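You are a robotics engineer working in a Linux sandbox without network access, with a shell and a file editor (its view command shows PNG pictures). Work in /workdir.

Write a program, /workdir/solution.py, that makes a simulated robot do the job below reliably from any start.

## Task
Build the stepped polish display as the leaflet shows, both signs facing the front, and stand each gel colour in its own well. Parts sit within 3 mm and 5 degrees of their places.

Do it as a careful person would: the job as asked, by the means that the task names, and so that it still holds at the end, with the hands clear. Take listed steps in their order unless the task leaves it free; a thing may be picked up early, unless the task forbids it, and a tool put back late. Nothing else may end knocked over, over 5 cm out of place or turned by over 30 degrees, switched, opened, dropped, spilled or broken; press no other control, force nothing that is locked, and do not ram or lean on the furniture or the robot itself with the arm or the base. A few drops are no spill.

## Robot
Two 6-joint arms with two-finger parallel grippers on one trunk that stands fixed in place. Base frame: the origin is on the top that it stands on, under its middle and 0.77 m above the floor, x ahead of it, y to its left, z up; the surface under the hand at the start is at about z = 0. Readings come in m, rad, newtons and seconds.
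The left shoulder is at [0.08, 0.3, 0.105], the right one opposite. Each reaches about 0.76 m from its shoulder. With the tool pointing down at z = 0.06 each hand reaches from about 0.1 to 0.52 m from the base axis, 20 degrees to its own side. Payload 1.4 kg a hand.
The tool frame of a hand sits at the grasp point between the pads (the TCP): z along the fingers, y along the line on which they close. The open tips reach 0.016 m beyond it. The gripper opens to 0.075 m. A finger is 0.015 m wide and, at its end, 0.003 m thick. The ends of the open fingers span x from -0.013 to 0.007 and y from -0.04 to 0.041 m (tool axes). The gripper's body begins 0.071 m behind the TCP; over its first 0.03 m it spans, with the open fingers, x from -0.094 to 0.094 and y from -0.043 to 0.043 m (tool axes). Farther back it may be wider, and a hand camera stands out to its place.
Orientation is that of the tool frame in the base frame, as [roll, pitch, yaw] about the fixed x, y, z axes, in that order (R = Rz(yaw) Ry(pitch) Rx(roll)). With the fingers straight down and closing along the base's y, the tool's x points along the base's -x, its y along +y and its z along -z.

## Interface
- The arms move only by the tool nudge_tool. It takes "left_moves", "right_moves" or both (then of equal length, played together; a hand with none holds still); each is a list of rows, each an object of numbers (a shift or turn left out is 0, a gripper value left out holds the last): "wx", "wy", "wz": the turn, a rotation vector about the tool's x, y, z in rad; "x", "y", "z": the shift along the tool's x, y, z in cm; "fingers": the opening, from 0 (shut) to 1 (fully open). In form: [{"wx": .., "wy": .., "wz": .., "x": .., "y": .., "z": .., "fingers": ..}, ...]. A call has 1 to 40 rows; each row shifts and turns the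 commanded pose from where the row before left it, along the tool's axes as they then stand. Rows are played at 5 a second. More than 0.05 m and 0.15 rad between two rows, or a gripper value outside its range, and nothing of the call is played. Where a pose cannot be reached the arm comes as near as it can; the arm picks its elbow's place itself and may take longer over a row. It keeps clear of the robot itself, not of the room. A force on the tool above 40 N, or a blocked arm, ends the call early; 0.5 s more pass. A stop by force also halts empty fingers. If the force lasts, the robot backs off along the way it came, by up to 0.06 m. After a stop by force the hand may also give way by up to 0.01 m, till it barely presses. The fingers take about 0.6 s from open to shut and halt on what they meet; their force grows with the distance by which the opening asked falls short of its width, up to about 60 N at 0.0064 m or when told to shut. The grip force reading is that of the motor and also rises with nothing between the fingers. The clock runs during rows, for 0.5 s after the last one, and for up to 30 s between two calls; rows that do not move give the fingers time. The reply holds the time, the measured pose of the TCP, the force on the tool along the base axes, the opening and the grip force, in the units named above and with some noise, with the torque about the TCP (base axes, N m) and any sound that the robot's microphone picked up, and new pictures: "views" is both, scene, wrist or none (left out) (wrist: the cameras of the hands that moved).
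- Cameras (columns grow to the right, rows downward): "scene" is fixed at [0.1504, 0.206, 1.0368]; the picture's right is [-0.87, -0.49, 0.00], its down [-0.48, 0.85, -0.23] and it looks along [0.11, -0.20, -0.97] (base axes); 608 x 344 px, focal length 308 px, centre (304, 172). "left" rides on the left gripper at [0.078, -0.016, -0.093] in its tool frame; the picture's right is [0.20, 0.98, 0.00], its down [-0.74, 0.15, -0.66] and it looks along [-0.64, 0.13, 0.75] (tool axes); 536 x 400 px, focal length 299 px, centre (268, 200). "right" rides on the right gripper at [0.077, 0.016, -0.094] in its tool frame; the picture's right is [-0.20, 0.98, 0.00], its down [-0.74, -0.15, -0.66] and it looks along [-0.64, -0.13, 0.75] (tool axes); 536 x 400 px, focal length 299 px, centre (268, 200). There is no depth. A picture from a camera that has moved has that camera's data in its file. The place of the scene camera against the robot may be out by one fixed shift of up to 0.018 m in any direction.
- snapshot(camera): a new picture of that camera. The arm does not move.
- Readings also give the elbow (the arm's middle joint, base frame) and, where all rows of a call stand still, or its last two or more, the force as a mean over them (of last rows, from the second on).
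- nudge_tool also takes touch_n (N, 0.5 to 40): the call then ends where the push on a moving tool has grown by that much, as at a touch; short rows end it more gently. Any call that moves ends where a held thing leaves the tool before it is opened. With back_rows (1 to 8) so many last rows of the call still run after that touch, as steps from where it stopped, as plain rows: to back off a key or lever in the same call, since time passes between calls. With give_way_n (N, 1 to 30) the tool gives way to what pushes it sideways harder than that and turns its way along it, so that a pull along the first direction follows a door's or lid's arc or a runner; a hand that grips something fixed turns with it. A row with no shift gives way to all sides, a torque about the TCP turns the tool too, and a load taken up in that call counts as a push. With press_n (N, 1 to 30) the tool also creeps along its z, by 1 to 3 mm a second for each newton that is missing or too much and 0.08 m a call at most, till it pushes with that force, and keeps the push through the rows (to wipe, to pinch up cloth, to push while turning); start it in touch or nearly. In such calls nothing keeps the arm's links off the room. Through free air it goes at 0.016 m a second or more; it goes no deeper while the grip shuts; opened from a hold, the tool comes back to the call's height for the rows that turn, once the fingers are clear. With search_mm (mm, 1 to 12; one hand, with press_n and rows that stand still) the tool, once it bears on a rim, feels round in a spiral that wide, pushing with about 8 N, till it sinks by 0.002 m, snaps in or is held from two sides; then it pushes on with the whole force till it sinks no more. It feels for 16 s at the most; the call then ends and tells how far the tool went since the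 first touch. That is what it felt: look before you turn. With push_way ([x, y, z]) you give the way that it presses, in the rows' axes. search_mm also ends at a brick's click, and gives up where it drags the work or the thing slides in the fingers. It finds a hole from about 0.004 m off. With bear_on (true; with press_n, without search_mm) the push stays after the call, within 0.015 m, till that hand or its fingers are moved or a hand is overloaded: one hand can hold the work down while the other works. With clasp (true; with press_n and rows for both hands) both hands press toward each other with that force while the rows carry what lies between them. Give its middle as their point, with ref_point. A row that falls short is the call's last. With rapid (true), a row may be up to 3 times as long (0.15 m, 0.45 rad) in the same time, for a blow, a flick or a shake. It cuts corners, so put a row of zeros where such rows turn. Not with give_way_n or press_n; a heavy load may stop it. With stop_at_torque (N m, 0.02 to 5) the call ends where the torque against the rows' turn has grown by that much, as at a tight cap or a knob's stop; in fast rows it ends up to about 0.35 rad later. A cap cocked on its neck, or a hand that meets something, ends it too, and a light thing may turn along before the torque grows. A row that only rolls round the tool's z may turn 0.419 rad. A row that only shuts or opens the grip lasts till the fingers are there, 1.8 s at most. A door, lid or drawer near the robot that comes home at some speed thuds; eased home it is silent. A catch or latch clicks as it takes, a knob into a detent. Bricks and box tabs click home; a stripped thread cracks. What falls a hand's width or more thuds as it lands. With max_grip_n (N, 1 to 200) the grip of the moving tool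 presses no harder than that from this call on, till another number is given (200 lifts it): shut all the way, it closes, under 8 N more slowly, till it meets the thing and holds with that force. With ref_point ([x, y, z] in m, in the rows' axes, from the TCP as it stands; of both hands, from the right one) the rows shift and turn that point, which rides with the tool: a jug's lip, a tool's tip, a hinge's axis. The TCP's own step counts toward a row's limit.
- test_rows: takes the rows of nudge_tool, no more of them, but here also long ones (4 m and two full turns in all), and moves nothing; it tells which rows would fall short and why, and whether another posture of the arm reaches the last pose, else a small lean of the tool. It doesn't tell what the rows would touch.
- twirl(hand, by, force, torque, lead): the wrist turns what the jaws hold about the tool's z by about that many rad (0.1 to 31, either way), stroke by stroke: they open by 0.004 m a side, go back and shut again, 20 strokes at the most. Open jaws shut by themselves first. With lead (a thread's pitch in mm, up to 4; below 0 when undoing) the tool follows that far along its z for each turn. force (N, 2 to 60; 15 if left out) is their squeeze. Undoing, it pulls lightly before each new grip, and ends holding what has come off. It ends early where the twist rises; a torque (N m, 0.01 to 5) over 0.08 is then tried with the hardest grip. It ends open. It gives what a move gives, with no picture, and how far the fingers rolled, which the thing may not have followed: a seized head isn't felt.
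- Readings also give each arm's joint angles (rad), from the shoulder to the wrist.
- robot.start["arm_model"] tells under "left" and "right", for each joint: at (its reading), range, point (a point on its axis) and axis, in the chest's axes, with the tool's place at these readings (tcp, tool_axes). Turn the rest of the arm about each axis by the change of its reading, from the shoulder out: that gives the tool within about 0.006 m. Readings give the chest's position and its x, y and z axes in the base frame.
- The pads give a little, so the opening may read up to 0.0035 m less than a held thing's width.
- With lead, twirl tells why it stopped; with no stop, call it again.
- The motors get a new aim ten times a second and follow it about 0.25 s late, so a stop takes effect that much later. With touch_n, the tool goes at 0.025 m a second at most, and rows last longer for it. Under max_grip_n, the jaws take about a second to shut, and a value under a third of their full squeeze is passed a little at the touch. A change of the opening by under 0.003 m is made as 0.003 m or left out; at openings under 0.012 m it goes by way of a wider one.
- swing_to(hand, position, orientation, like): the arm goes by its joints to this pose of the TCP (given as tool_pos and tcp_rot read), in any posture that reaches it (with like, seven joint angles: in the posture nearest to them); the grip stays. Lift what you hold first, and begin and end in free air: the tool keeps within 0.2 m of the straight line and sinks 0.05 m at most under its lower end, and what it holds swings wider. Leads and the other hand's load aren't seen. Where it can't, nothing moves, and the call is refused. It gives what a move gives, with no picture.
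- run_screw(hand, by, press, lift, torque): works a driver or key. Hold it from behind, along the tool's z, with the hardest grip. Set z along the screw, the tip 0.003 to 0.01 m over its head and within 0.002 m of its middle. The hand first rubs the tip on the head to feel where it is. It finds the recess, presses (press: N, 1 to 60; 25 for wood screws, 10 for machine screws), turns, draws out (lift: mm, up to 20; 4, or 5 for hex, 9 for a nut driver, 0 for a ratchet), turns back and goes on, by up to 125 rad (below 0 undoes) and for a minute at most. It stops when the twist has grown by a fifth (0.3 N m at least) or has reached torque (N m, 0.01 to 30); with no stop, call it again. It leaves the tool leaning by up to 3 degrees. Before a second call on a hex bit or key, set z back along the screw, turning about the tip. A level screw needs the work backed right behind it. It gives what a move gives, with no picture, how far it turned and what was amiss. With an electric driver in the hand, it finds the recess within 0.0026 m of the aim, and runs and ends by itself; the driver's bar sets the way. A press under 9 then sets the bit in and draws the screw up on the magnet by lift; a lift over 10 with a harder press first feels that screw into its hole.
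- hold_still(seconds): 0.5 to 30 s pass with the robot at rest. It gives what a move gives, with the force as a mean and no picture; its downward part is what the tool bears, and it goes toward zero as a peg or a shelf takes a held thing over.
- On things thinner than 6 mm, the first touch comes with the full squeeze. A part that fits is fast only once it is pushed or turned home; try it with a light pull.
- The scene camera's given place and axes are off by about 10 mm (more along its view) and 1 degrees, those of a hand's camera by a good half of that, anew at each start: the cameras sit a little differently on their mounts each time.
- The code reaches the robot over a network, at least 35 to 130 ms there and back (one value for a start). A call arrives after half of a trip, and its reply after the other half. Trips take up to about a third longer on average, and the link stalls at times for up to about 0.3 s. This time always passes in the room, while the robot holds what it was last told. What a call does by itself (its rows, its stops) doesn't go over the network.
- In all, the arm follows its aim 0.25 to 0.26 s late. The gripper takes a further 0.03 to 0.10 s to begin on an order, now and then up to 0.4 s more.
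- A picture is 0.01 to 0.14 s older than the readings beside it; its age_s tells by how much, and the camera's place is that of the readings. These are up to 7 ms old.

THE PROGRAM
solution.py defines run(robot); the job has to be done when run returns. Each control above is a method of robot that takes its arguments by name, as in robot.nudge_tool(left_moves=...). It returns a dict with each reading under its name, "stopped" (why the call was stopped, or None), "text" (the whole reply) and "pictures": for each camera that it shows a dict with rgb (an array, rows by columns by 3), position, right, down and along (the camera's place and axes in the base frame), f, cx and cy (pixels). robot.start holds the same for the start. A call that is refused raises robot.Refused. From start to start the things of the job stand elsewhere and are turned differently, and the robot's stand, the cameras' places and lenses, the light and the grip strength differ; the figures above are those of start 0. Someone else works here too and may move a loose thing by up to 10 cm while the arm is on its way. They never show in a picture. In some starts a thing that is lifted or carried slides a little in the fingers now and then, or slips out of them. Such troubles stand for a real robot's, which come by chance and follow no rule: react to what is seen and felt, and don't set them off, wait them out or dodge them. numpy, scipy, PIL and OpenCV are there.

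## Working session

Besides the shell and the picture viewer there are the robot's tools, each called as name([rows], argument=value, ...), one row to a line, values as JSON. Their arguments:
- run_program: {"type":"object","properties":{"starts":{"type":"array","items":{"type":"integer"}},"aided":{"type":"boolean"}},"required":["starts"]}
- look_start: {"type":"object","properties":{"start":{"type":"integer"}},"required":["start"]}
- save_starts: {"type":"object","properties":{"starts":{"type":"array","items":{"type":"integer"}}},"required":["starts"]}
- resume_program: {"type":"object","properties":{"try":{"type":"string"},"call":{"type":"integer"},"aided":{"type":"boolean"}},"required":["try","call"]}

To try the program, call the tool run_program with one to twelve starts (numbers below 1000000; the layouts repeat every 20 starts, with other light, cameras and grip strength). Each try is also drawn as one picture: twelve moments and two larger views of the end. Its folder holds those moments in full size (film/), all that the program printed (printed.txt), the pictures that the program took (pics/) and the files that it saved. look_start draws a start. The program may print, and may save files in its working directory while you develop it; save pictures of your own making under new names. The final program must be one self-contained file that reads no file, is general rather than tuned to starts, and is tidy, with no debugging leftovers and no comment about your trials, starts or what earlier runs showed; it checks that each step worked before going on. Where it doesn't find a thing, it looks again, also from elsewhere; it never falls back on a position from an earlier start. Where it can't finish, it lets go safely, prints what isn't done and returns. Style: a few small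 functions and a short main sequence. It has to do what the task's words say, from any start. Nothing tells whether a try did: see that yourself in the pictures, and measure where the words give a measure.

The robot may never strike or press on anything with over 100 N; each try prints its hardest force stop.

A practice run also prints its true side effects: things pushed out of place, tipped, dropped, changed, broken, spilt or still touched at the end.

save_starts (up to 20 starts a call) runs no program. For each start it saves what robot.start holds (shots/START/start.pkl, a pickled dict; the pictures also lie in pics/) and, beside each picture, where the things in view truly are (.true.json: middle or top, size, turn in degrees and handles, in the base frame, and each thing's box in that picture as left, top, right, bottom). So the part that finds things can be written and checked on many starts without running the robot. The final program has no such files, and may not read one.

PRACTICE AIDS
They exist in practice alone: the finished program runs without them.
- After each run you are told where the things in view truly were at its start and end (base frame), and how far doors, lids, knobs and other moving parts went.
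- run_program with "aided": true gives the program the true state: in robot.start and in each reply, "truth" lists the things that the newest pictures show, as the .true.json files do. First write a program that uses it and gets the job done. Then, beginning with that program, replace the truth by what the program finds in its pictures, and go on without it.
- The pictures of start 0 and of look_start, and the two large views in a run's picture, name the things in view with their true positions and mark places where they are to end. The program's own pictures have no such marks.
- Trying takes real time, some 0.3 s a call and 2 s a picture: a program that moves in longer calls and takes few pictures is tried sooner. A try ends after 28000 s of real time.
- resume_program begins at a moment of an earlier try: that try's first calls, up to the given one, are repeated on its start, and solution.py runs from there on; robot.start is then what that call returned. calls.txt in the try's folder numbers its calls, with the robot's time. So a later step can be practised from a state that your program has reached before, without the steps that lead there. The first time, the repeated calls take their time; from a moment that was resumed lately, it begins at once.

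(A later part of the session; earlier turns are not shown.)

```bash
cd /workdir && ls && wc -l src/*.py && cat build.sh && cat ex26.py && cat dbg.py
```

```text
b1.py
bc.pkl
build.sh
cal10.pkl
cal18.py
col.pkl
dbg.py
dev.py
e1.py
e10.py
e11.py
e12.py
e13.py
e14.py
e15.py
e16.py
e17.py
e18.py
e19.py
e2.py
e20.py
e21.py
e22.py
e23.py
e24.py
e25.py
e26.py
e27.py
e28.py
e29.py
e3.py
e4.py
e5.py
e6.py
e7.py
e8.py
e9.py
ed.py
empty.py
ex1.py
ex10.py
ex11.py
ex12.py
ex13.py
ex14.py
ex15.py
ex16.py
ex17.py
ex18.py
ex19.py
ex2.py
ex20.py
ex21.py
ex22.py
ex23.py
ex24.py
ex25.py
ex26.py
ex3.py
ex4.py
ex5.py
ex6.py
ex7.py
ex8.py
ex9.py
exlib.py
f1.py
f1.txt
f2.py
f2.txt
fal.pkl
fal.py
fal2.py
fal3.py
fal4.py
fit0.py
h1.py
h2.py
h3.py
h4.py
h5.py
hd.py
hd2.py
hp.py
hs.py
ja.py
jb.py
jc.py
kin.py
lg.sh
m1.py
m2.py
m3.py
m4.py
meas.py
mo.py
mont.py
o1.txt
o2.txt
obs.py
p1.py
p2.py
pd.py
pg.py
pics
pk.py
pl.py
pn.py
q1.py
q2.py
rd.pkl
rd.py
rd2.py
runs
s1.py
s2.py
s3.py
s4.py
s5.py
s6.py
shots
sight.pkl
slips.py
solution.py
src
src_v1
src_v10
src_v2
src_v3
src_v4
src_v5
src_v6
src_v7
src_v8
src_v9
st.py
start0
su.py
su2.py
t1.py
t10.py
t11.py
t12.py
t13.py
t14.py
t15.py
t16.py
t17.py
t18.py
t19.py
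t2.py
t3.py
t4.py
t5.py
t6.py
t7.py
t7b.py
t8.py
t9.py
t_ho.py
t_ho2.py
t_id.py
t_id2.py
t_loc.py
v
views.py
w1.py
w2.py
w3.py
w4.py
w5.py
w6.py
w7.py
xs.pkl
z1.py
z2.py
  123 src/a_geom.py
  194 src/b_shapes.py
  294 src/c_vision.py
  211 src/d_arm.py
   60 src/e_calib.py
  144 src/f_way.py
  262 src/g_find.py
  370 src/h_hand.py
  112 src/i_base.py
  173 src/j_job.py
 1943 total
#!/bin/bash
cat src/*.py dbg.py $1 > solution.py
cat >> solution.py <<'F'

_run=run
def run(robot):
    import traceback
    try: _run(robot)
    except BaseException as e: LOG('CRASH',traceback.format_exc()[-900:]);print('CRASH',str(e)[:100])
F
python3 -c "exec(open('solution.py').read())"

import random
_go=go;_dropped=set();_rng=random.Random()
def go(cell,arm,goal,opening=None):
    if arm.load and arm.load.shape in (HEADER,PRICE,BOTTLE) and NAME(arm.load) not in _dropped:
        _dropped.add(NAME(arm.load))
        play=arm.play
        def cut(path,opening=None):
            n=_rng.randint(3,min(len(path)-1,38))
            arm.play=play
            rows=arm.rows(path[:n]);rows[-2]['fingers']=.5
            arm.read(arm.robot.nudge_tool(**{arm.name+'_moves':rows[:40]}));arm.command=path[:n][:40][-1]
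            LOG('DROP',NAME(arm.load),P(arm.load.pose),n,len(path))
            arm.grip(55)
            with contextlib.suppress(Failed): arm.play([up(25)@arm.command]*1);arm.play([up(25)@arm.command]*1)
            arm.grip(0)
            raise Failed('dropped')
        arm.play=cut
    return _go(cell,arm,goal,opening)
_ff=find_fallen
def find_fallen(cell,kind,colour=None):
    t=cell.left.robot.snapshot(camera='scene').get('truth')
    t=t['things'] if isinstance(t,dict) else t
    key=colour or {HEADER:'header',PRICE:'price',PANEL:'panel',SHELF:'shelf'}[kind.shape]
    LOG('TRUTH',key,[(x['centre'],x['yaw'],x.get('foot_top_z')) for x in t or [] if key in x['name']])
    import time;t=time.time()
    _ff(cell,kind,colour)
    LOG('took',time.time()-t)
def run(robot):
    cell=Cell(robot)
    for f in (survey,take_stock,turn_base): persist(cell,f)
    for stage in LEAFLET[:2]: persist(cell,complete,stage)
    for step in LEAFLET[2]+_rng.sample([s for s in LEAFLET[3]],2):
        try: persist(cell,complete,[step]);LOG('RESULT',step[0],'ok')
        except (Failed,Missing,robot.Refused) as e:
            LOG('RESULT',step[0],'no:',e);finish(cell)
    finish(cell)

import pickle,os,json,glob
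np.set_printoptions(precision=2,suppress=True,linewidth=200,legacy='1.25')
def P(T): return '(%.1f %.1f %.1f y%.1f t%.1f)'%(*T[:3,3],heading(T),tilt(T))
_n=[0]
def _overlay(shot,things,s=1.5):
    im=cv2.resize(shot.rgb.astype(np.uint8),None,fx=s,fy=s,interpolation=cv2.INTER_CUBIC).copy()
    for t in things:
        r=shot.edges(t)
        if not len(r):continue
        px,n=shot.trace(t.pose,r);m=shot.match(t.pose,r,2);ok=(m[2]>.1)&(abs(((m[0]-px)*n).sum(1))<.9)
        for u,o in zip(px,ok): cv2.circle(im,tuple(int(v) for v in np.round(((u+.5)*s-.5)*16)),10,(0,255,0) if o else (255,0,0),-1,cv2.LINE_AA,4)
    return im
def LOG(*a,shots=(),things=()):
    tag=''
    if shots:
        _n[0]+=1;tag='#%d'%_n[0]
        _dump(_n[0],a,shots[0],things)
        cv2.imwrite('o%03d.jpg'%_n[0],np.hstack([_overlay(s,things) for s in shots])[...,::-1],[cv2.IMWRITE_JPEG_QUALITY,92])
    with open('log.txt','a') as f: print(tag,*[round(x,2) if isinstance(x,float) else x for x in a],file=f)
def truths(robot_start_no):
    d={(t['name'],tuple(t['centre'])):t for f in glob.glob(f'/workdir/shots/{robot_start_no%20}/pics/*.true.json') for t in json.load(open(f))['things']}
    return [(t['name'],at(1000*t['centre'][0],1000*t['centre'][1],1000*t['foot_top_z'][0],t['yaw'])) for t in d.values()]
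def which(base):
    return min(range(20),key=lambda s:norm(offset(dict(truths(s))['display base'],base)/spread(1,1)))
PECKS=[];CHOSE={}
def NAME(t): return t.colour or [n for n in ('PANEL','SHELF','HEADER','PRICE','BOTTLE','BASE') if globals()[n] is t.shape][0]

def _sname(shape):
    for n in ('PANEL','SHELF','HEADER','PRICE','BOTTLE','BASE','WRIST','CAMERA'):
        if globals()[n] is shape: return n
    return 'F%d'%FINGERS.index(shape)
def _dump(k,a,shot,things):
    bodies=list(dict.fromkeys(b for t in [shot.camera,*shot.blockers,*things] for b in t.chain()))
    ix=lambda b:None if b is None else bodies.index(b)
    d=dict(k=k,text=str(a[0]),sum=int(shot.rgb.sum()),f=shot.focal,c=shot.centre+.5,cam=ix(shot.camera),blockers=[ix(b) for b in shot.blockers],things=[ix(b) for b in things],
        bodies=[(b.local,b.doubt,b.shape and _sname(b.shape),ix(b.parent),b.home,b.colour,b.support,b.seen) for b in bodies])
    with open('scenes.pkl','ab') as f: pickle.dump(d,f)

def _hues(m,names):
    i,j=linear_sum_assignment(m);c=m[i,j].sum();out=[]
    for a,b in zip(i,j):
        n=m.copy();n[a,b]=1e3;p,q=linear_sum_assignment(n)
        out.append('%s %.2f/%.2f%s'%(names[b],m[a,b],min(n[p,q].sum()-c,9),'' if m[a].argmin()==b else '!'+names[m[a].argmin()]))
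    return ' '.join(out)
```

```bash
cd /workdir && cat src/a_geom.py src/b_shapes.py src/c_vision.py
```

```text
"""Builds the stepped polish display and fills it with the twelve gel colours.

Lengths are in mm and poses are 4 x 4 matrices. Every part is known by its edges,
which are fitted to the pictures of the hand cameras: one hand works while the
other watches, and each part is lined up with its place before it is lowered.
"""
import contextlib
import dataclasses
import functools
import itertools

import cv2
import numpy as np
from numpy.linalg import inv, norm
from scipy.optimize import least_squares, linear_sum_assignment
from scipy.spatial import ConvexHull
from scipy.spatial.transform import Rotation

DEG = np.pi / 180


class Failed(Exception):
    """A step did not work out."""


class Missing(Exception):
    """A part is nowhere to be found."""


# ---------------------------------------------------------------- geometry

def rot(vector):
    return cv2.Rodrigues(np.asarray(vector, float))[0]


def pose(position, rotation=np.eye(3)):
    T = np.eye(4)
    T[:3, :3], T[:3, 3] = rotation, position
    return T


def at(x=0, y=0, z=0, yaw=0):
    return pose([x, y, z], rot([0, 0, yaw * DEG]))


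def up(height):
    return pose([0, 0, height])


def pitched(angle):
    return pose([0, 0, 0], rot([0, angle * DEG, 0]))


def rolled(angle):
    return pose([0, 0, 0], rot([angle * DEG, 0, 0]))


def turned(yaws, ways=(np.eye(4),)):
    return np.array([at(yaw=yaw) @ way for yaw, way in itertools.product(yaws, ways)])


def hovering(T, height):
    """The pose raised along the most upright of its own axes."""
    k = abs(T[2, :3]).argmax()
    return pose(height * np.sign(T[2, k]) * T[:3, k]) @ T


def tool(x, y, z, yaw=0, lean=0):
    """A hand whose camera faces along yaw, its fingers leaning that way from straight down."""
    return at(x, y, z, yaw) @ pitched(180 - lean)


def apply(T, points):
    return np.asarray(points) @ T[:3, :3].T + T[:3, 3]


def moved(T, twist):
    return T @ pose(twist[:3], rot(twist[3:]))


def offset(A, B):
    """The twist that moves A to B, in A's axes."""
    D = inv(A) @ B
    return np.r_[D[:3, 3], Rotation.from_matrix(D[:3, :3]).as_rotvec()]


def heading(T):
    return np.arctan2(T[1, 0], T[0, 0]) / DEG


def tilt(T):
    return np.arccos(np.clip(T[2, 2], -1, 1)) / DEG


def lies(thing):
    return tilt(thing.pose) > 45


def wrap(angle):
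    return (angle + 180) % 360 - 180


def level(T):
    return at(*T[:3, 3], heading(T))


def grid(*axes):
    return np.stack(np.meshgrid(*axes, indexing="ij"), -1).reshape(-1, len(axes)).astype(float)


def span(reach, step):
    return np.arange(-(reach // step), reach // step + 1) * step


def typical(poses):
    """The pose that agrees best with the others."""
    return min(poses, key=lambda T: sum(min(norm(offset(T, U) / spread(3, 1)), 30) for U in poses))


def spread(shift, turn):
    """Standard deviations of a pose, from mm and degrees."""
    return np.r_[np.broadcast_to(shift, 3), np.broadcast_to(turn, 3) * DEG]


# ---------------------------------------------------------------- the parts' shapes

def loop(corners, hole=False):
    """Edges (start, end, dark) round the corners; a hole, anticlockwise, is dark inside."""
    return [(a, b, hole) for a, b in zip(corners, np.roll(corners, -1, 0))]


def rectangle(x, y, width, depth, z):
    return np.array([(x + i * width / 2, y + j * depth / 2, z)
                     for i, j in ((-1, -1), (1, -1), (1, 1), (-1, 1))])


def circle(x, radius, z, count=32):
    angles = np.arange(count) * 2 * np.pi / count
    return np.c_[x + radius * np.cos(angles), radius * np.sin(angles), np.full(count, z)]


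def prism(a, b):
    return loop(a) + loop(b) + [(p, q, False) for p, q in zip(a, b)]


def sample(edges, step):
    """Rows of point, direction and dark flag along the edges."""
    rows = [np.zeros((0, 7))]
    for a, b, dark in edges:
        a, b = np.array(a, float), np.array(b, float)
        length = norm(b - a)
        count = max(1, round(length / step))
        points = a + np.outer((np.arange(count) + .5) / count, b - a)
        rows.append(np.c_[points, np.tile(np.r_[(b - a) / length, dark], (count, 1))])
    return np.vstack(rows)


class Shape:
    """Edges to look for, convex solids that hide and collide, and spots that pass a test of colour."""

    def __init__(self, edges, solids, step=3., looks=(), rack=-np.inf):
        self.edges, self.looks = sample(edges, step), dict(looks)
        self.rack = rack  # below this height its edges are hidden while it stands
        self.corners = np.vstack(solids)
        struts = [(a, b, False) for solid in solids if len(solid) < 12 for a, b in itertools.combinations(solid, 2)]
        cloud = np.vstack([self.corners, sample(struts, 7)[:, :3]])
        self.cloud = cloud[np.unique(cloud // 5, axis=0, return_index=True)[1].tolist() + list(range(len(self.corners)))]
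        self.solids = [np.unique(ConvexHull(s).equations.round(5), axis=0) for s in solids]

    def outline(self, eye):
        return self.edges

    def hides(self, points, eye, margin):
        hidden = np.zeros(len(points), bool)
        for planes in self.solids:
            here = points @ planes[:, :3].T + planes[:, 3] - margin
            there = planes[:, :3] @ eye + planes[:, 3] - margin
            cut = here / np.where(here == there, 1e-9, here - there)
            enter = np.where(here > 0, np.where(there > 0, 2, cut), 0).max(1)
            leave = np.where((here <= 0) & (there > 0), cut, 1).min(1)
            hidden |= enter < leave
        return hidden

    def distance(self, points, far=20):
        points = points[((points > self.corners.min(0) - far) & (points < self.corners.max(0) + far)).all(1)]
        return min((points @ p[:, :3].T + p[:, 3]).max(1).min(initial=far) for p in self.solids)


class Turned(Shape):
    """A shape of round sections, each a list of (radius, height); its outline depends on the eye."""

    def __init__(self, sections, rims):
        self.sections = sections
        super().__init__([edge for rim in rims for edge in loop(circle(0, *rim))],
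                         [np.vstack([circle(0, *ring, 24) for ring in section]) for section in sections])

    def outline(self, eye):
        flanks = []
        for section, side in itertools.product(self.sections, (-1, 1)):
            angle = np.arctan2(eye[1], eye[0]) + side * np.arccos(min(section[0][0] / norm(eye[:2]), 1))
            flanks.append([(r * np.cos(angle), r * np.sin(angle), z) for r, z in section[:2]] + [False])
        return np.vstack([self.edges, sample(flanks, 1.5)])


class Sign(Shape):
    """A card of 4 mm from one half of its outline. Its ends tell where it is only when it is seen from a face."""

    def __init__(self, half, looks):
        profile, (x, z) = half + [(-x, z) for x, z in half[::-1]], np.max(half, 0)
        sides = [edge for y in (-2, 2) for edge in loop([(x, y, z) for x, z in profile])]
        tips = [((x, -2, z), (x, 2, z), False) for x, z in profile if z == half[-1][1]]
        super().__init__([(a, b, dark) for a, b, dark in sides if a[2] == b[2]], [grid((-x, x), (-2, 2), (0, z))],
                         2.5, looks, RACK)
        self.ends, self.tips = sample([(a, b, dark) for a, b, dark in sides if a[2] != b[2]], 1), sample(tips, .7)

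    def outline(self, eye):
        return np.vstack([self.edges, self.ends if abs(eye[1]) > 35 else self.tips[self.tips[:, 0] * eye[0] > 0]])


def is_brown(r, g, b):
    return (r > 1.08 * g) & (r > 1.12 * b) & (g < 135)


def is_pink(r, g, b):
    return (r > .98 * g) & (b > .88 * g) & (r > 100)


def is_rosy(r, g, b):
    return is_pink(r, g, b) & (r * b > 1.09 * g * g)


def is_white(r, g, b):
    return (r < 1.3 * b) & (g > 90)


def is_black(r, g, b):
    return (g < 55) & (r < 1.5 * g + 6)


def is_plum(r, g, b):
    return (g < 55) & (r > 1.4 * g + 3)


def hue_ratios(colour, pixels):
    return np.log((pixels + 15) / np.add(COLOURS[colour], 15))


def is_tinted(colour, *channels):
    """About this colour, and not in the midst of a plain area."""
    ratios = hue_ratios(colour, np.dstack(channels))
    busy = cv2.morphologyEx(ratios[..., 1], cv2.MORPH_GRADIENT, np.ones((27, 27))) > .6
    return busy & (ratios.std(2) < .27) & (abs(ratios.mean(2) + .15) < .8)


def is_lettered(r, g, b):
    ground = cv2.morphologyEx(g, cv2.MORPH_OPEN, np.ones((9, 9)))
    return cv2.dilate(np.uint8((ground < 55) & (g > 1.4 * ground + 15)), np.ones((3, 3))) > 0


def board(width, depth, holes, looks):
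    foot, top = rectangle(0, 0, width, depth, 0), rectangle(0, 0, width, depth, 16)
    rims = [edge for hole in holes for edge in loop(hole, True)]
    return Shape(prism(foot, top) + rims, [np.vstack([foot, top])], 3, looks)


class Panel(Shape):
    """A stepped plate of 6 mm. Seen edge-on, it is the short edges across it that tell where it is."""

    def __init__(self):
        profile, blocks = [(-80, 0)], [(58, 80, 0, 145), (58, 66.5, 0, 165), (71.5, 80, 0, 165)]
        for y, z in STEPS:
            profile += [(y - 23, z), (y - 8, z), (y - 8, z + 16), (y + 8, z + 16), (y + 8, z), (y + 23, z)]
            blocks += [(y - 23, 80, 0, z), (y - 8, y + 8, 0, z + 16)]
        profile += [(58, 165), (66.5, 165), (66.5, 145), (71.5, 145), (71.5, 165), (80, 165), (80, 0)]
        faces = [np.array([(x, y, z) for y, z in profile]) for x in (-3, 3)]
        spots = [(0, y, z + h) for y, z in STEPS for h in (-4, 8)] + [(0, 69, z) for z in (30, 70, 110)]
        super().__init__(prism(*faces), [grid((-3, 3), b[:2], b[2:]) for b in blocks], 2.5,
                         {is_white: np.array(spots)}, RACK)
        self.across = sample([((-2.2, y, z), (2.2, y, z), False) for y, z in profile], .6)

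    def outline(self, eye):
        return np.vstack([self.edges, self.across]) if abs(eye[0]) < 30 else self.edges


def finger(side):
    tip, back, heel = (5.5, -.4, 16), (-6, -.4, 16), (-48, 2, -30)
    flank = [(5.5, 2.9, 16), (5.7, 7.45, -10.5), (5.8, 23.7, -50)]
    edges = [(tip, back), (back, heel), (tip, (5.8, 3.3, -55)), flank[:2], flank[1:]]
    waist = [flank[1], (5.7, 1, -10.5), (-30, 1, -10.5), (-30, 6, -10.5)]
    solids = [[tip, back, flank[0], (-6, 2.9, 16)] + waist,
              waist + [flank[2], (5.8, 3, -50), heel, (-48, 14, -30), (-48, 3, -50), (-48, 24, -50)],
              [heel, (-48, 14, -30), *grid([-94], (3, 26), (-46, -62)), *grid([9], (3, 26), (-50, -62))]]
    mirror = np.array([1, side, 1])
    return Shape([(a * mirror, b * mirror, False) for a, b in edges], [s * mirror for s in solids], 1.5)


RACK = 13
STEPS = ((-57, 20), (-11, 45), (35, 70))  # middle and height of a side panel's steps
WELLS = (-63, -21, 21, 63)
COLOURS = dict(white=(215, 210, 205), grey=(88, 88, 90), brown=(90, 46, 24), black=(32, 25, 20),
               green=(37, 95, 28), teal=(40, 165, 168), blue=(40, 52, 146), purple=(80, 27, 105),
               pink=(192, 108, 136), red=(180, 30, 33), orange=(184, 80, 14), yellow=(210, 188, 35))
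BASE = board(240, 200, [rectangle(-95, 8, 7, 161, 16), rectangle(95, 8, 7, 161, 16), rectangle(0, -87, 81, 5, 16)],
             {is_brown: grid((-110, -60, 0, 60, 110), (-70, 0, 90), [16])})
SHELF = board(220, 42, [rectangle(x, 0, 7, 17, 16) for x in (-95, 95)] + [circle(x, 15.05, 16) for x in WELLS],
              {is_pink: grid((-104, -84, -42, 0, 42, 84, 104), (-14, 14), [16])})
HEADER = Sign([(91.5, 0), (91.5, 10), (98.5, 10), (98.5, 0), (110, 0), (110, 42), (107.7, 47.7), (102, 50)],
              {is_plum: grid((-100, -80, -60, 60, 80, 100), [0], (20, 40)), is_lettered: grid(span(40, 8), [0], [25])})
PRICE = Sign([(40, 0), (40, 36)],
             {is_black: grid((-36, 36), [0], (14, 22, 32)), is_lettered: grid(span(25, 5), [0], [23])})
PANEL = Panel()
BOTTLE = Turned([[(14, 0), (14, 30), (12.5, 36), (9.5, 39)], [(9.55, 42), (8.6, 70.8), (7.6, 71.8)]],
                [(14, .6), (14.15, 23.55), (14.15, 25.3), (9.7, 39.3), (9.7, 42.7), (7.6, 71.8)])
FINGERS = finger(-1), finger(1)
WRIST = Shape([], [grid((-94, 10), (-44, 44), (-84, -55)), grid((-94, -14), (-30, 30), (-195, -84))])
CAMERA = Shape([], [grid((-13, 13), (-13, 13), (-26, 0))])
SHOULDER = Shape([], [np.vstack([circle(0, *ring, 16) for ring in ((60, 0), (44, 130), (25, 165))])])

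# ---------------------------------------------------------------- seeing

class Body:
    """A pose on a parent (or in the room), how unsure it is, and a shape if it has one."""

    def __init__(self, local, doubt=np.zeros(6), shape=None, parent=None):
        self.local, self.doubt, self.shape, self.parent = local, doubt, shape, parent
        self.support = self.seen = self.merit = 0
        self.home = self.colour = None  # its place on the parent once it is seated, and the colour of a gel
        self.original = None

    @property
    def pose(self):
        return self.parent.pose @ self.local if self.parent else self.local

    def chain(self):
        return [self] + (self.parent.chain() if self.parent else [])

    def attach(self, parent, doubt, home=None):
        self.local = inv(parent.pose) @ self.pose if parent else self.pose
        self.parent, self.doubt, self.home = parent, doubt, home

    def double(self, parent, doubt=np.zeros(6)):
        """A stand-in at the same place that moves with this parent and can be fitted on its own."""
        body = Body(inv(parent.pose) @ self.pose, doubt, self.shape, parent)
        body.original = self
        return body


class Shot:
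    """A picture, the camera that took it and the bodies that may block the view."""

    def __init__(self, picture, camera, blockers):
        self.rgb, self.camera, self.blockers = picture["rgb"], camera, blockers
        self.focal, self.centre = picture["f"], np.array([picture["cx"], picture["cy"]]) - .5
        self.size = np.array(self.rgb.shape[1::-1])
        self.image = cv2.GaussianBlur(self.rgb.astype(np.float32), (0, 0), .7)
        self.maps = {}

    def fix_to(self, parent):
        """Keep the camera and the hands where they are now against this body."""
        self.camera = self.camera.double(parent)
        self.blockers = [body if parent in body.chain() else body.double(parent) for body in self.blockers]
        return self

    def project(self, points):
        local = apply(inv(self.camera.pose), points)
        return local[..., :2] / np.maximum(local[..., 2:], 1) * self.focal + self.centre

    def in_view(self, points, own=None, skip=None):
        pixels, eye = self.project(points), self.camera.pose[:3, 3]
        free = ((pixels > 4) & (pixels < self.size - 5)).all(1)
        for body in {*self.blockers, own} - {None, skip}:
            back = inv(body.pose)
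            margin = -.15 if body is own else 1.2
            free[free] = ~body.shape.hides(apply(back, points[free]), apply(back, eye), margin)
        return free

    def edges(self, thing):
        rows = thing.shape.outline(apply(inv(thing.pose), self.camera.pose[:3, 3]))
        points = apply(thing.pose, rows[:, :3])
        bare = (points[:, 2] > thing.shape.rack) | lies(thing)
        return rows[self.in_view(points, thing, thing.original) & bare]

    def trace(self, T, rows):
        """Where edge samples fall in the picture, and their normals there."""
        pixels = self.project(apply(T, rows[:, :3]))
        along = self.project(apply(T, rows[:, :3] + .1 * rows[:, 3:6])) - pixels
        return pixels, along[:, ::-1] * [-1, 1] / (norm(along, axis=1, keepdims=True) + 1e-9)

    def match(self, T, rows, window):
        """The likeliest real edge across each sample: pixel, normal, weight and bright side."""
        pixels, normals = self.trace(T, rows)
        steps = span(window + 1.5, .5)
        profile = 0
        for aside in (-1.2, 0, 1.2):
            line = pixels + aside * normals[:, ::-1] * [-1, 1]
            spots = (line[:, None] + steps[:, None] * normals[:, None]).astype(np.float32)
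            profile += cv2.remap(self.image, spots, None, cv2.INTER_CUBIC, None, cv2.BORDER_REPLICATE) / 3
        change, steps = profile[:, 2:] - profile[:, :-2], steps[2:-2]
        slope, rise = norm(change, axis=2), np.sign(change.sum(2))[:, 1:-1]
        before, peak, after = slope[:, :-2], slope[:, 1:-1], slope[:, 2:]
        strength = peak / np.sqrt(profile[:, 2:-2].mean(2).clip(0) / 100 + .15)
        strength *= (peak > before) & (peak >= after) & (rise * rows[:, 6:] >= 0)
        best = np.arange(len(rows)), (np.sqrt(strength) * np.exp(-(steps / window) ** 2)).argmax(1)
        shift = steps[best[1]] + (.25 * (before - after) / np.minimum(before - 2 * peak + after, -1e-6))[best]
        weight = np.clip((strength[best] - 3) / 10, 0, 1)
        return pixels + np.where(weight > 0, shift, 0)[:, None] * normals, normals, weight, rise[best]

    def edge_maps(self, slack):
        """For eight directions, how much of an edge there is within slack pixels."""
        if slack not in self.maps:
            dx, dy = (cv2.Sobel(np.sqrt(self.image + 10), -1, i, 1 - i) / 8 for i in (1, 0))
            maps = []
            for angle in np.arange(8) * np.pi / 8:
                across = norm(dx * np.cos(angle) + dy * np.sin(angle), axis=2)
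                along = norm(dy * np.cos(angle) - dx * np.sin(angle), axis=2)
                edge = np.clip((across - 1.5 * along) / .5, 0, 1).astype(np.float32)
                edge = cv2.dilate(edge, np.ones((2 * slack - 1,) * 2))
                maps.append(cv2.GaussianBlur(edge, (0, 0), .5 * slack + .3))
            self.maps[slack] = np.array(maps)
        return self.maps[slack]

    def clean_maps(self, slack):
        """The edge maps, marked down where the picture is busy with edges of all directions."""
        if -slack not in self.maps:
            maps = self.edge_maps(slack)
            self.maps[-slack] = maps - .7 * np.roll(maps, 4, 0)
        return self.maps[-slack]

    def index(self, points):
        pixels = np.rint(self.project(points)).astype(int).clip(0, self.size - 1)
        return pixels[..., 1], pixels[..., 0]

    def ways(self, T, rows):
        """Which of the eight edge maps each edge sample belongs to."""
        normals = self.trace(T, rows)[1]
        return np.rint(np.arctan2(normals[:, 1], normals[:, 0]) * 8 / np.pi).astype(int) % 8

    def coloured(self, test):
        if test not in self.maps:
            self.maps[test] = test(*self.image.transpose(2, 0, 1))
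        return self.maps[test]

    def clear_to(self, depth):
        """For every fourth pixel, whether no known body is in the way up to this depth."""
        rows, columns = np.arange(0, self.size[1], 4), np.arange(0, self.size[0], 4)
        rays = (grid(rows, columns)[:, ::-1] - self.centre) / self.focal
        return self.in_view(apply(self.camera.pose, depth * np.c_[rays, np.ones(len(rays))])).reshape(len(rows), -1)

    def free(self):
        """The pixels to search in: those that look past the hand."""
        return self.clear_to(170)

    def gather(self, maps, points, *layers):
        """For each set of points, the sum of the maps' values there and how many of them are in view."""
        v, u = self.index(points)
        shown = self.free[v // 4, u // 4]
        return np.array([(maps[(*layers, v, u)] * shown).sum(1), shown.sum(1)])

    def score(self, thing, shifts, slack):
        """The edge evidence for the thing at each of these shifts in the room."""
        rows = self.edges(thing)
        rows = rows[::len(rows) // 150 + 1]
        v, u = self.index(apply(thing.pose, rows[:, :3]) + shifts[:, None])
        return self.edge_maps(slack)[self.ways(thing.pose, rows), v, u].sum(1)


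def snap(shots, body, things, shifts, slack=1):
    """Shift the body, along its own axes, to where the things' edges agree best with the pictures."""
    total = -1e-3 * norm(shifts, axis=1)
    for shot, thing in itertools.product(shots, things):
        sense = (body in thing.chain()) - (body in shot.camera.chain())
        if sense:
            total += shot.score(thing, sense * shifts @ body.pose[:3, :3].T, slack)
    body.local = body.local @ pose(shifts[total.argmax()])


def edge_equations(shot, thing, rows, found, bodies):
    """The edge samples' misses in pixels, and their derivatives by each body's twist."""
    points, camera = apply(thing.pose, rows[:, :3]), shot.camera.pose
    local, (pixels, normals) = apply(inv(camera), points), found[:2]
    pull = np.c_[normals, -(normals * local[:, :2]).sum(1) / local[:, 2]] * shot.focal / local[:, 2:]
    pull = pull @ camera[:3, :3].T
    columns = []
    for body in bodies:
        sense = (body in thing.chain()) - (body in shot.camera.chain())
        T = body.pose
        columns.append(sense * body.doubt * np.c_[pull @ T[:3, :3], np.cross(points - T[:3, 3], pull) @ T[:3, :3]])
    return ((pixels - shot.project(points)) * normals).sum(1), np.hstack(columns)


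def unsure(shots, things):
    chains = [body for end in things + [shot.camera for shot in shots] for body in end.chain()]
    return [body for body in dict.fromkeys(chains) if body.doubt.any()]


def restore(saved):
    for body, local in saved.items():
        body.local = local


def fit(shots, things, windows=(4, 3, 2, 2)):
    """Move all unsure bodies until the things' edges lie on those in the pictures."""
    bodies = unsure(shots, things)
    starts, count = [body.local if body.home is None else body.home for body in bodies], 6 * len(bodies)
    twists = [offset(start, body.local) / np.where(body.doubt, body.doubt, 1) for start, body in zip(starts, bodies)]
    state = np.r_[np.ravel(twists), np.zeros(len(shots))]  # the last tell how far each picture's bright sides swell
    pairs = [(k, shot, thing, shot.edges(thing)) for k, shot in enumerate(shots) for thing in things]
    pairs = [pair for pair in pairs if len(pair[3])]
    hits = {thing: [] for thing in things}
    for window in windows:
        matches = [shot.match(thing.pose, rows, window) for _, shot, thing, rows in pairs]
        for _ in range(3):
            normal, gradient = np.eye(len(state)), -state
            hits = {thing: [] for thing in things}
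            for (k, shot, thing, rows), found in zip(pairs, matches):
                miss, jacobian = edge_equations(shot, thing, rows, found, bodies)
                swell = np.outer(-.15 * found[3], np.arange(len(shots)) == k)
                jacobian, miss = np.c_[jacobian, swell], miss - swell @ state[count:]
                weight = 2.5 / window * found[2] / (1 + (5 * miss / window) ** 2)
                normal = normal + jacobian.T * weight @ jacobian
                gradient = gradient + jacobian.T * weight @ miss
                hits[thing] += list((found[2] > .1) & (abs(miss) < .8))
            state = state + np.linalg.solve(normal, gradient)
            for k, (body, start) in enumerate(zip(bodies, starts)):
                body.local = moved(start, state[6 * k:6 * k + 6] * body.doubt)
    for thing, hit in hits.items():
        thing.seen, thing.support = len(hit), sum(hit) / max(len(hit), 20)


def support(things):
    """The share of these things' edges that the last fit found."""
    return sum(thing.support * thing.seen for thing in things) / max(sum(thing.seen for thing in things), 100)


def likeness(shots, shape, places, turn, slack):
    """How much of the shape's colour and outline the pictures show, at each of these places."""
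    score, likely = np.zeros(len(places)), np.ones(len(places), bool)
    face_down = turn[2, 1] > .5
    for test, spots in shape.looks.items():
        if not (face_down and test is is_lettered):
            points = apply(turn, spots) + places[likely, None]
            hits, shown = np.sum([shot.gather(shot.coloured(test), points) for shot in shots], 0)
            likely[likely] = hits > .5 * np.maximum(shown, .4 * len(spots) * len(shots) ** .5)
    tiles = places[:, :2] // 70 @ [1, 100]
    for tile in np.unique(tiles[likely]):
        kept, found = likely & (tiles == tile), []
        T = pose(places[kept].mean(0)) @ turn
        for shot in shots:
            eye = apply(inv(T), shot.camera.pose[:3, 3])
            rows = shape.outline(eye)
            rows = rows[::len(rows) // 200 + 1]
            rows = rows[~shape.hides(rows[:, :3], eye, -.15)]
            points = apply(turn, rows[:, :3]) + places[kept, None]
            found.append(shot.gather(shot.clean_maps(slack), points, shot.ways(T, rows)) / len(rows))
        hits, shown = np.sum(found, 0)
        score[kept] = hits / (.7 * shown + .3 * len(shots) ** .5)
    return score


def search(shots, shape, places, turns, doubt, slack, count):
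    """Bodies of this shape that the pictures may show among these places, the best first."""
    scores, found = np.array([likeness(shots, shape, places, turn, slack) for turn in turns if count]), []
    start = {body: body.local for body in unsure(shots, [])}
    while len(found) < count and scores.max(initial=0) > .15:
        i, j = np.unravel_index(scores.argmax(), scores.shape)
        found.append(Body(pose(places[j]) @ turns[i], doubt, shape))
        fit(shots, found[-1:], (3 * slack, 2 * slack, slack, 3, 2))
        restore(start)
        found[-1].merit = scores.max() ** .5 * found[-1].support
        alike = ((turns * turns[i]).sum(1)[:, [0, 2]] > [np.cos(11.9 * DEG), 0]).all(1)
        scores[np.ix_(alike, norm(places - places[j], axis=1) < 14)] = 0
    return sorted(found, key=lambda thing: -thing.merit)


def best_fit(shots, things, mover, twists, shifts, bonus=0, slack=2):
    """Fit the things as they are, with a bonus, and from the best shift after each twist; keep what suits the first."""
    thing, bodies = things[0], unsure(shots, things)
    start = {body: body.local for body in bodies}
    best = -1, 0, 0, start
    for twist in [None, *twists]:
        restore(start)
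        if twist is not None:
            mover.local = moved(mover.local, twist)
            snap(shots, mover, [thing], shifts, slack)
        fit(shots, things, (10, 6, 4, 3, 2, 2) if np.any(twist) else (4, 3, 2, 2))
        score = thing.support + bonus * (twist is None)
        if score > best[0] + .02:
            best = score, thing.support, thing.seen, {body: body.local for body in bodies}
        if best[0] > (.92 if twist is not None else .97):
            break
    thing.support, thing.seen = best[1:3]
    restore(best[3])
    return thing.support


def hone(shots, thing, reach, sizes=(1, -1)):
    """Fit one thing that may be off by reach and turned by these multiples of its doubt; gives its support."""
    axes = [axis for axis in np.diag(thing.doubt)[3:] if norm(axis) > DEG]
    shifts = grid(*[span(d, max(1, reach / 8)) for d in np.minimum(reach, 3 * thing.doubt[:3])])
    twists = [np.zeros(6)] + [size * axis for size in sizes for axis in axes]
    if thing.shape is SHELF:  # its edges also fit nearly as well one well farther along
        twists[1:1] = np.outer((42, -42), np.eye(6)[0])
    return best_fit(shots, [thing], thing, twists, shifts, slack=2 + (reach > 12))


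def reconsider(shots, thing):
    """Fit a doubtful find more widely, and mend its merit to match."""
    start, share = {body: body.local for body in unsure(shots, [])}, thing.merit / thing.support
    thing.merit = share * hone(shots, thing, 12, (1, -1, 2.5, -2.5))
    restore(start)
```

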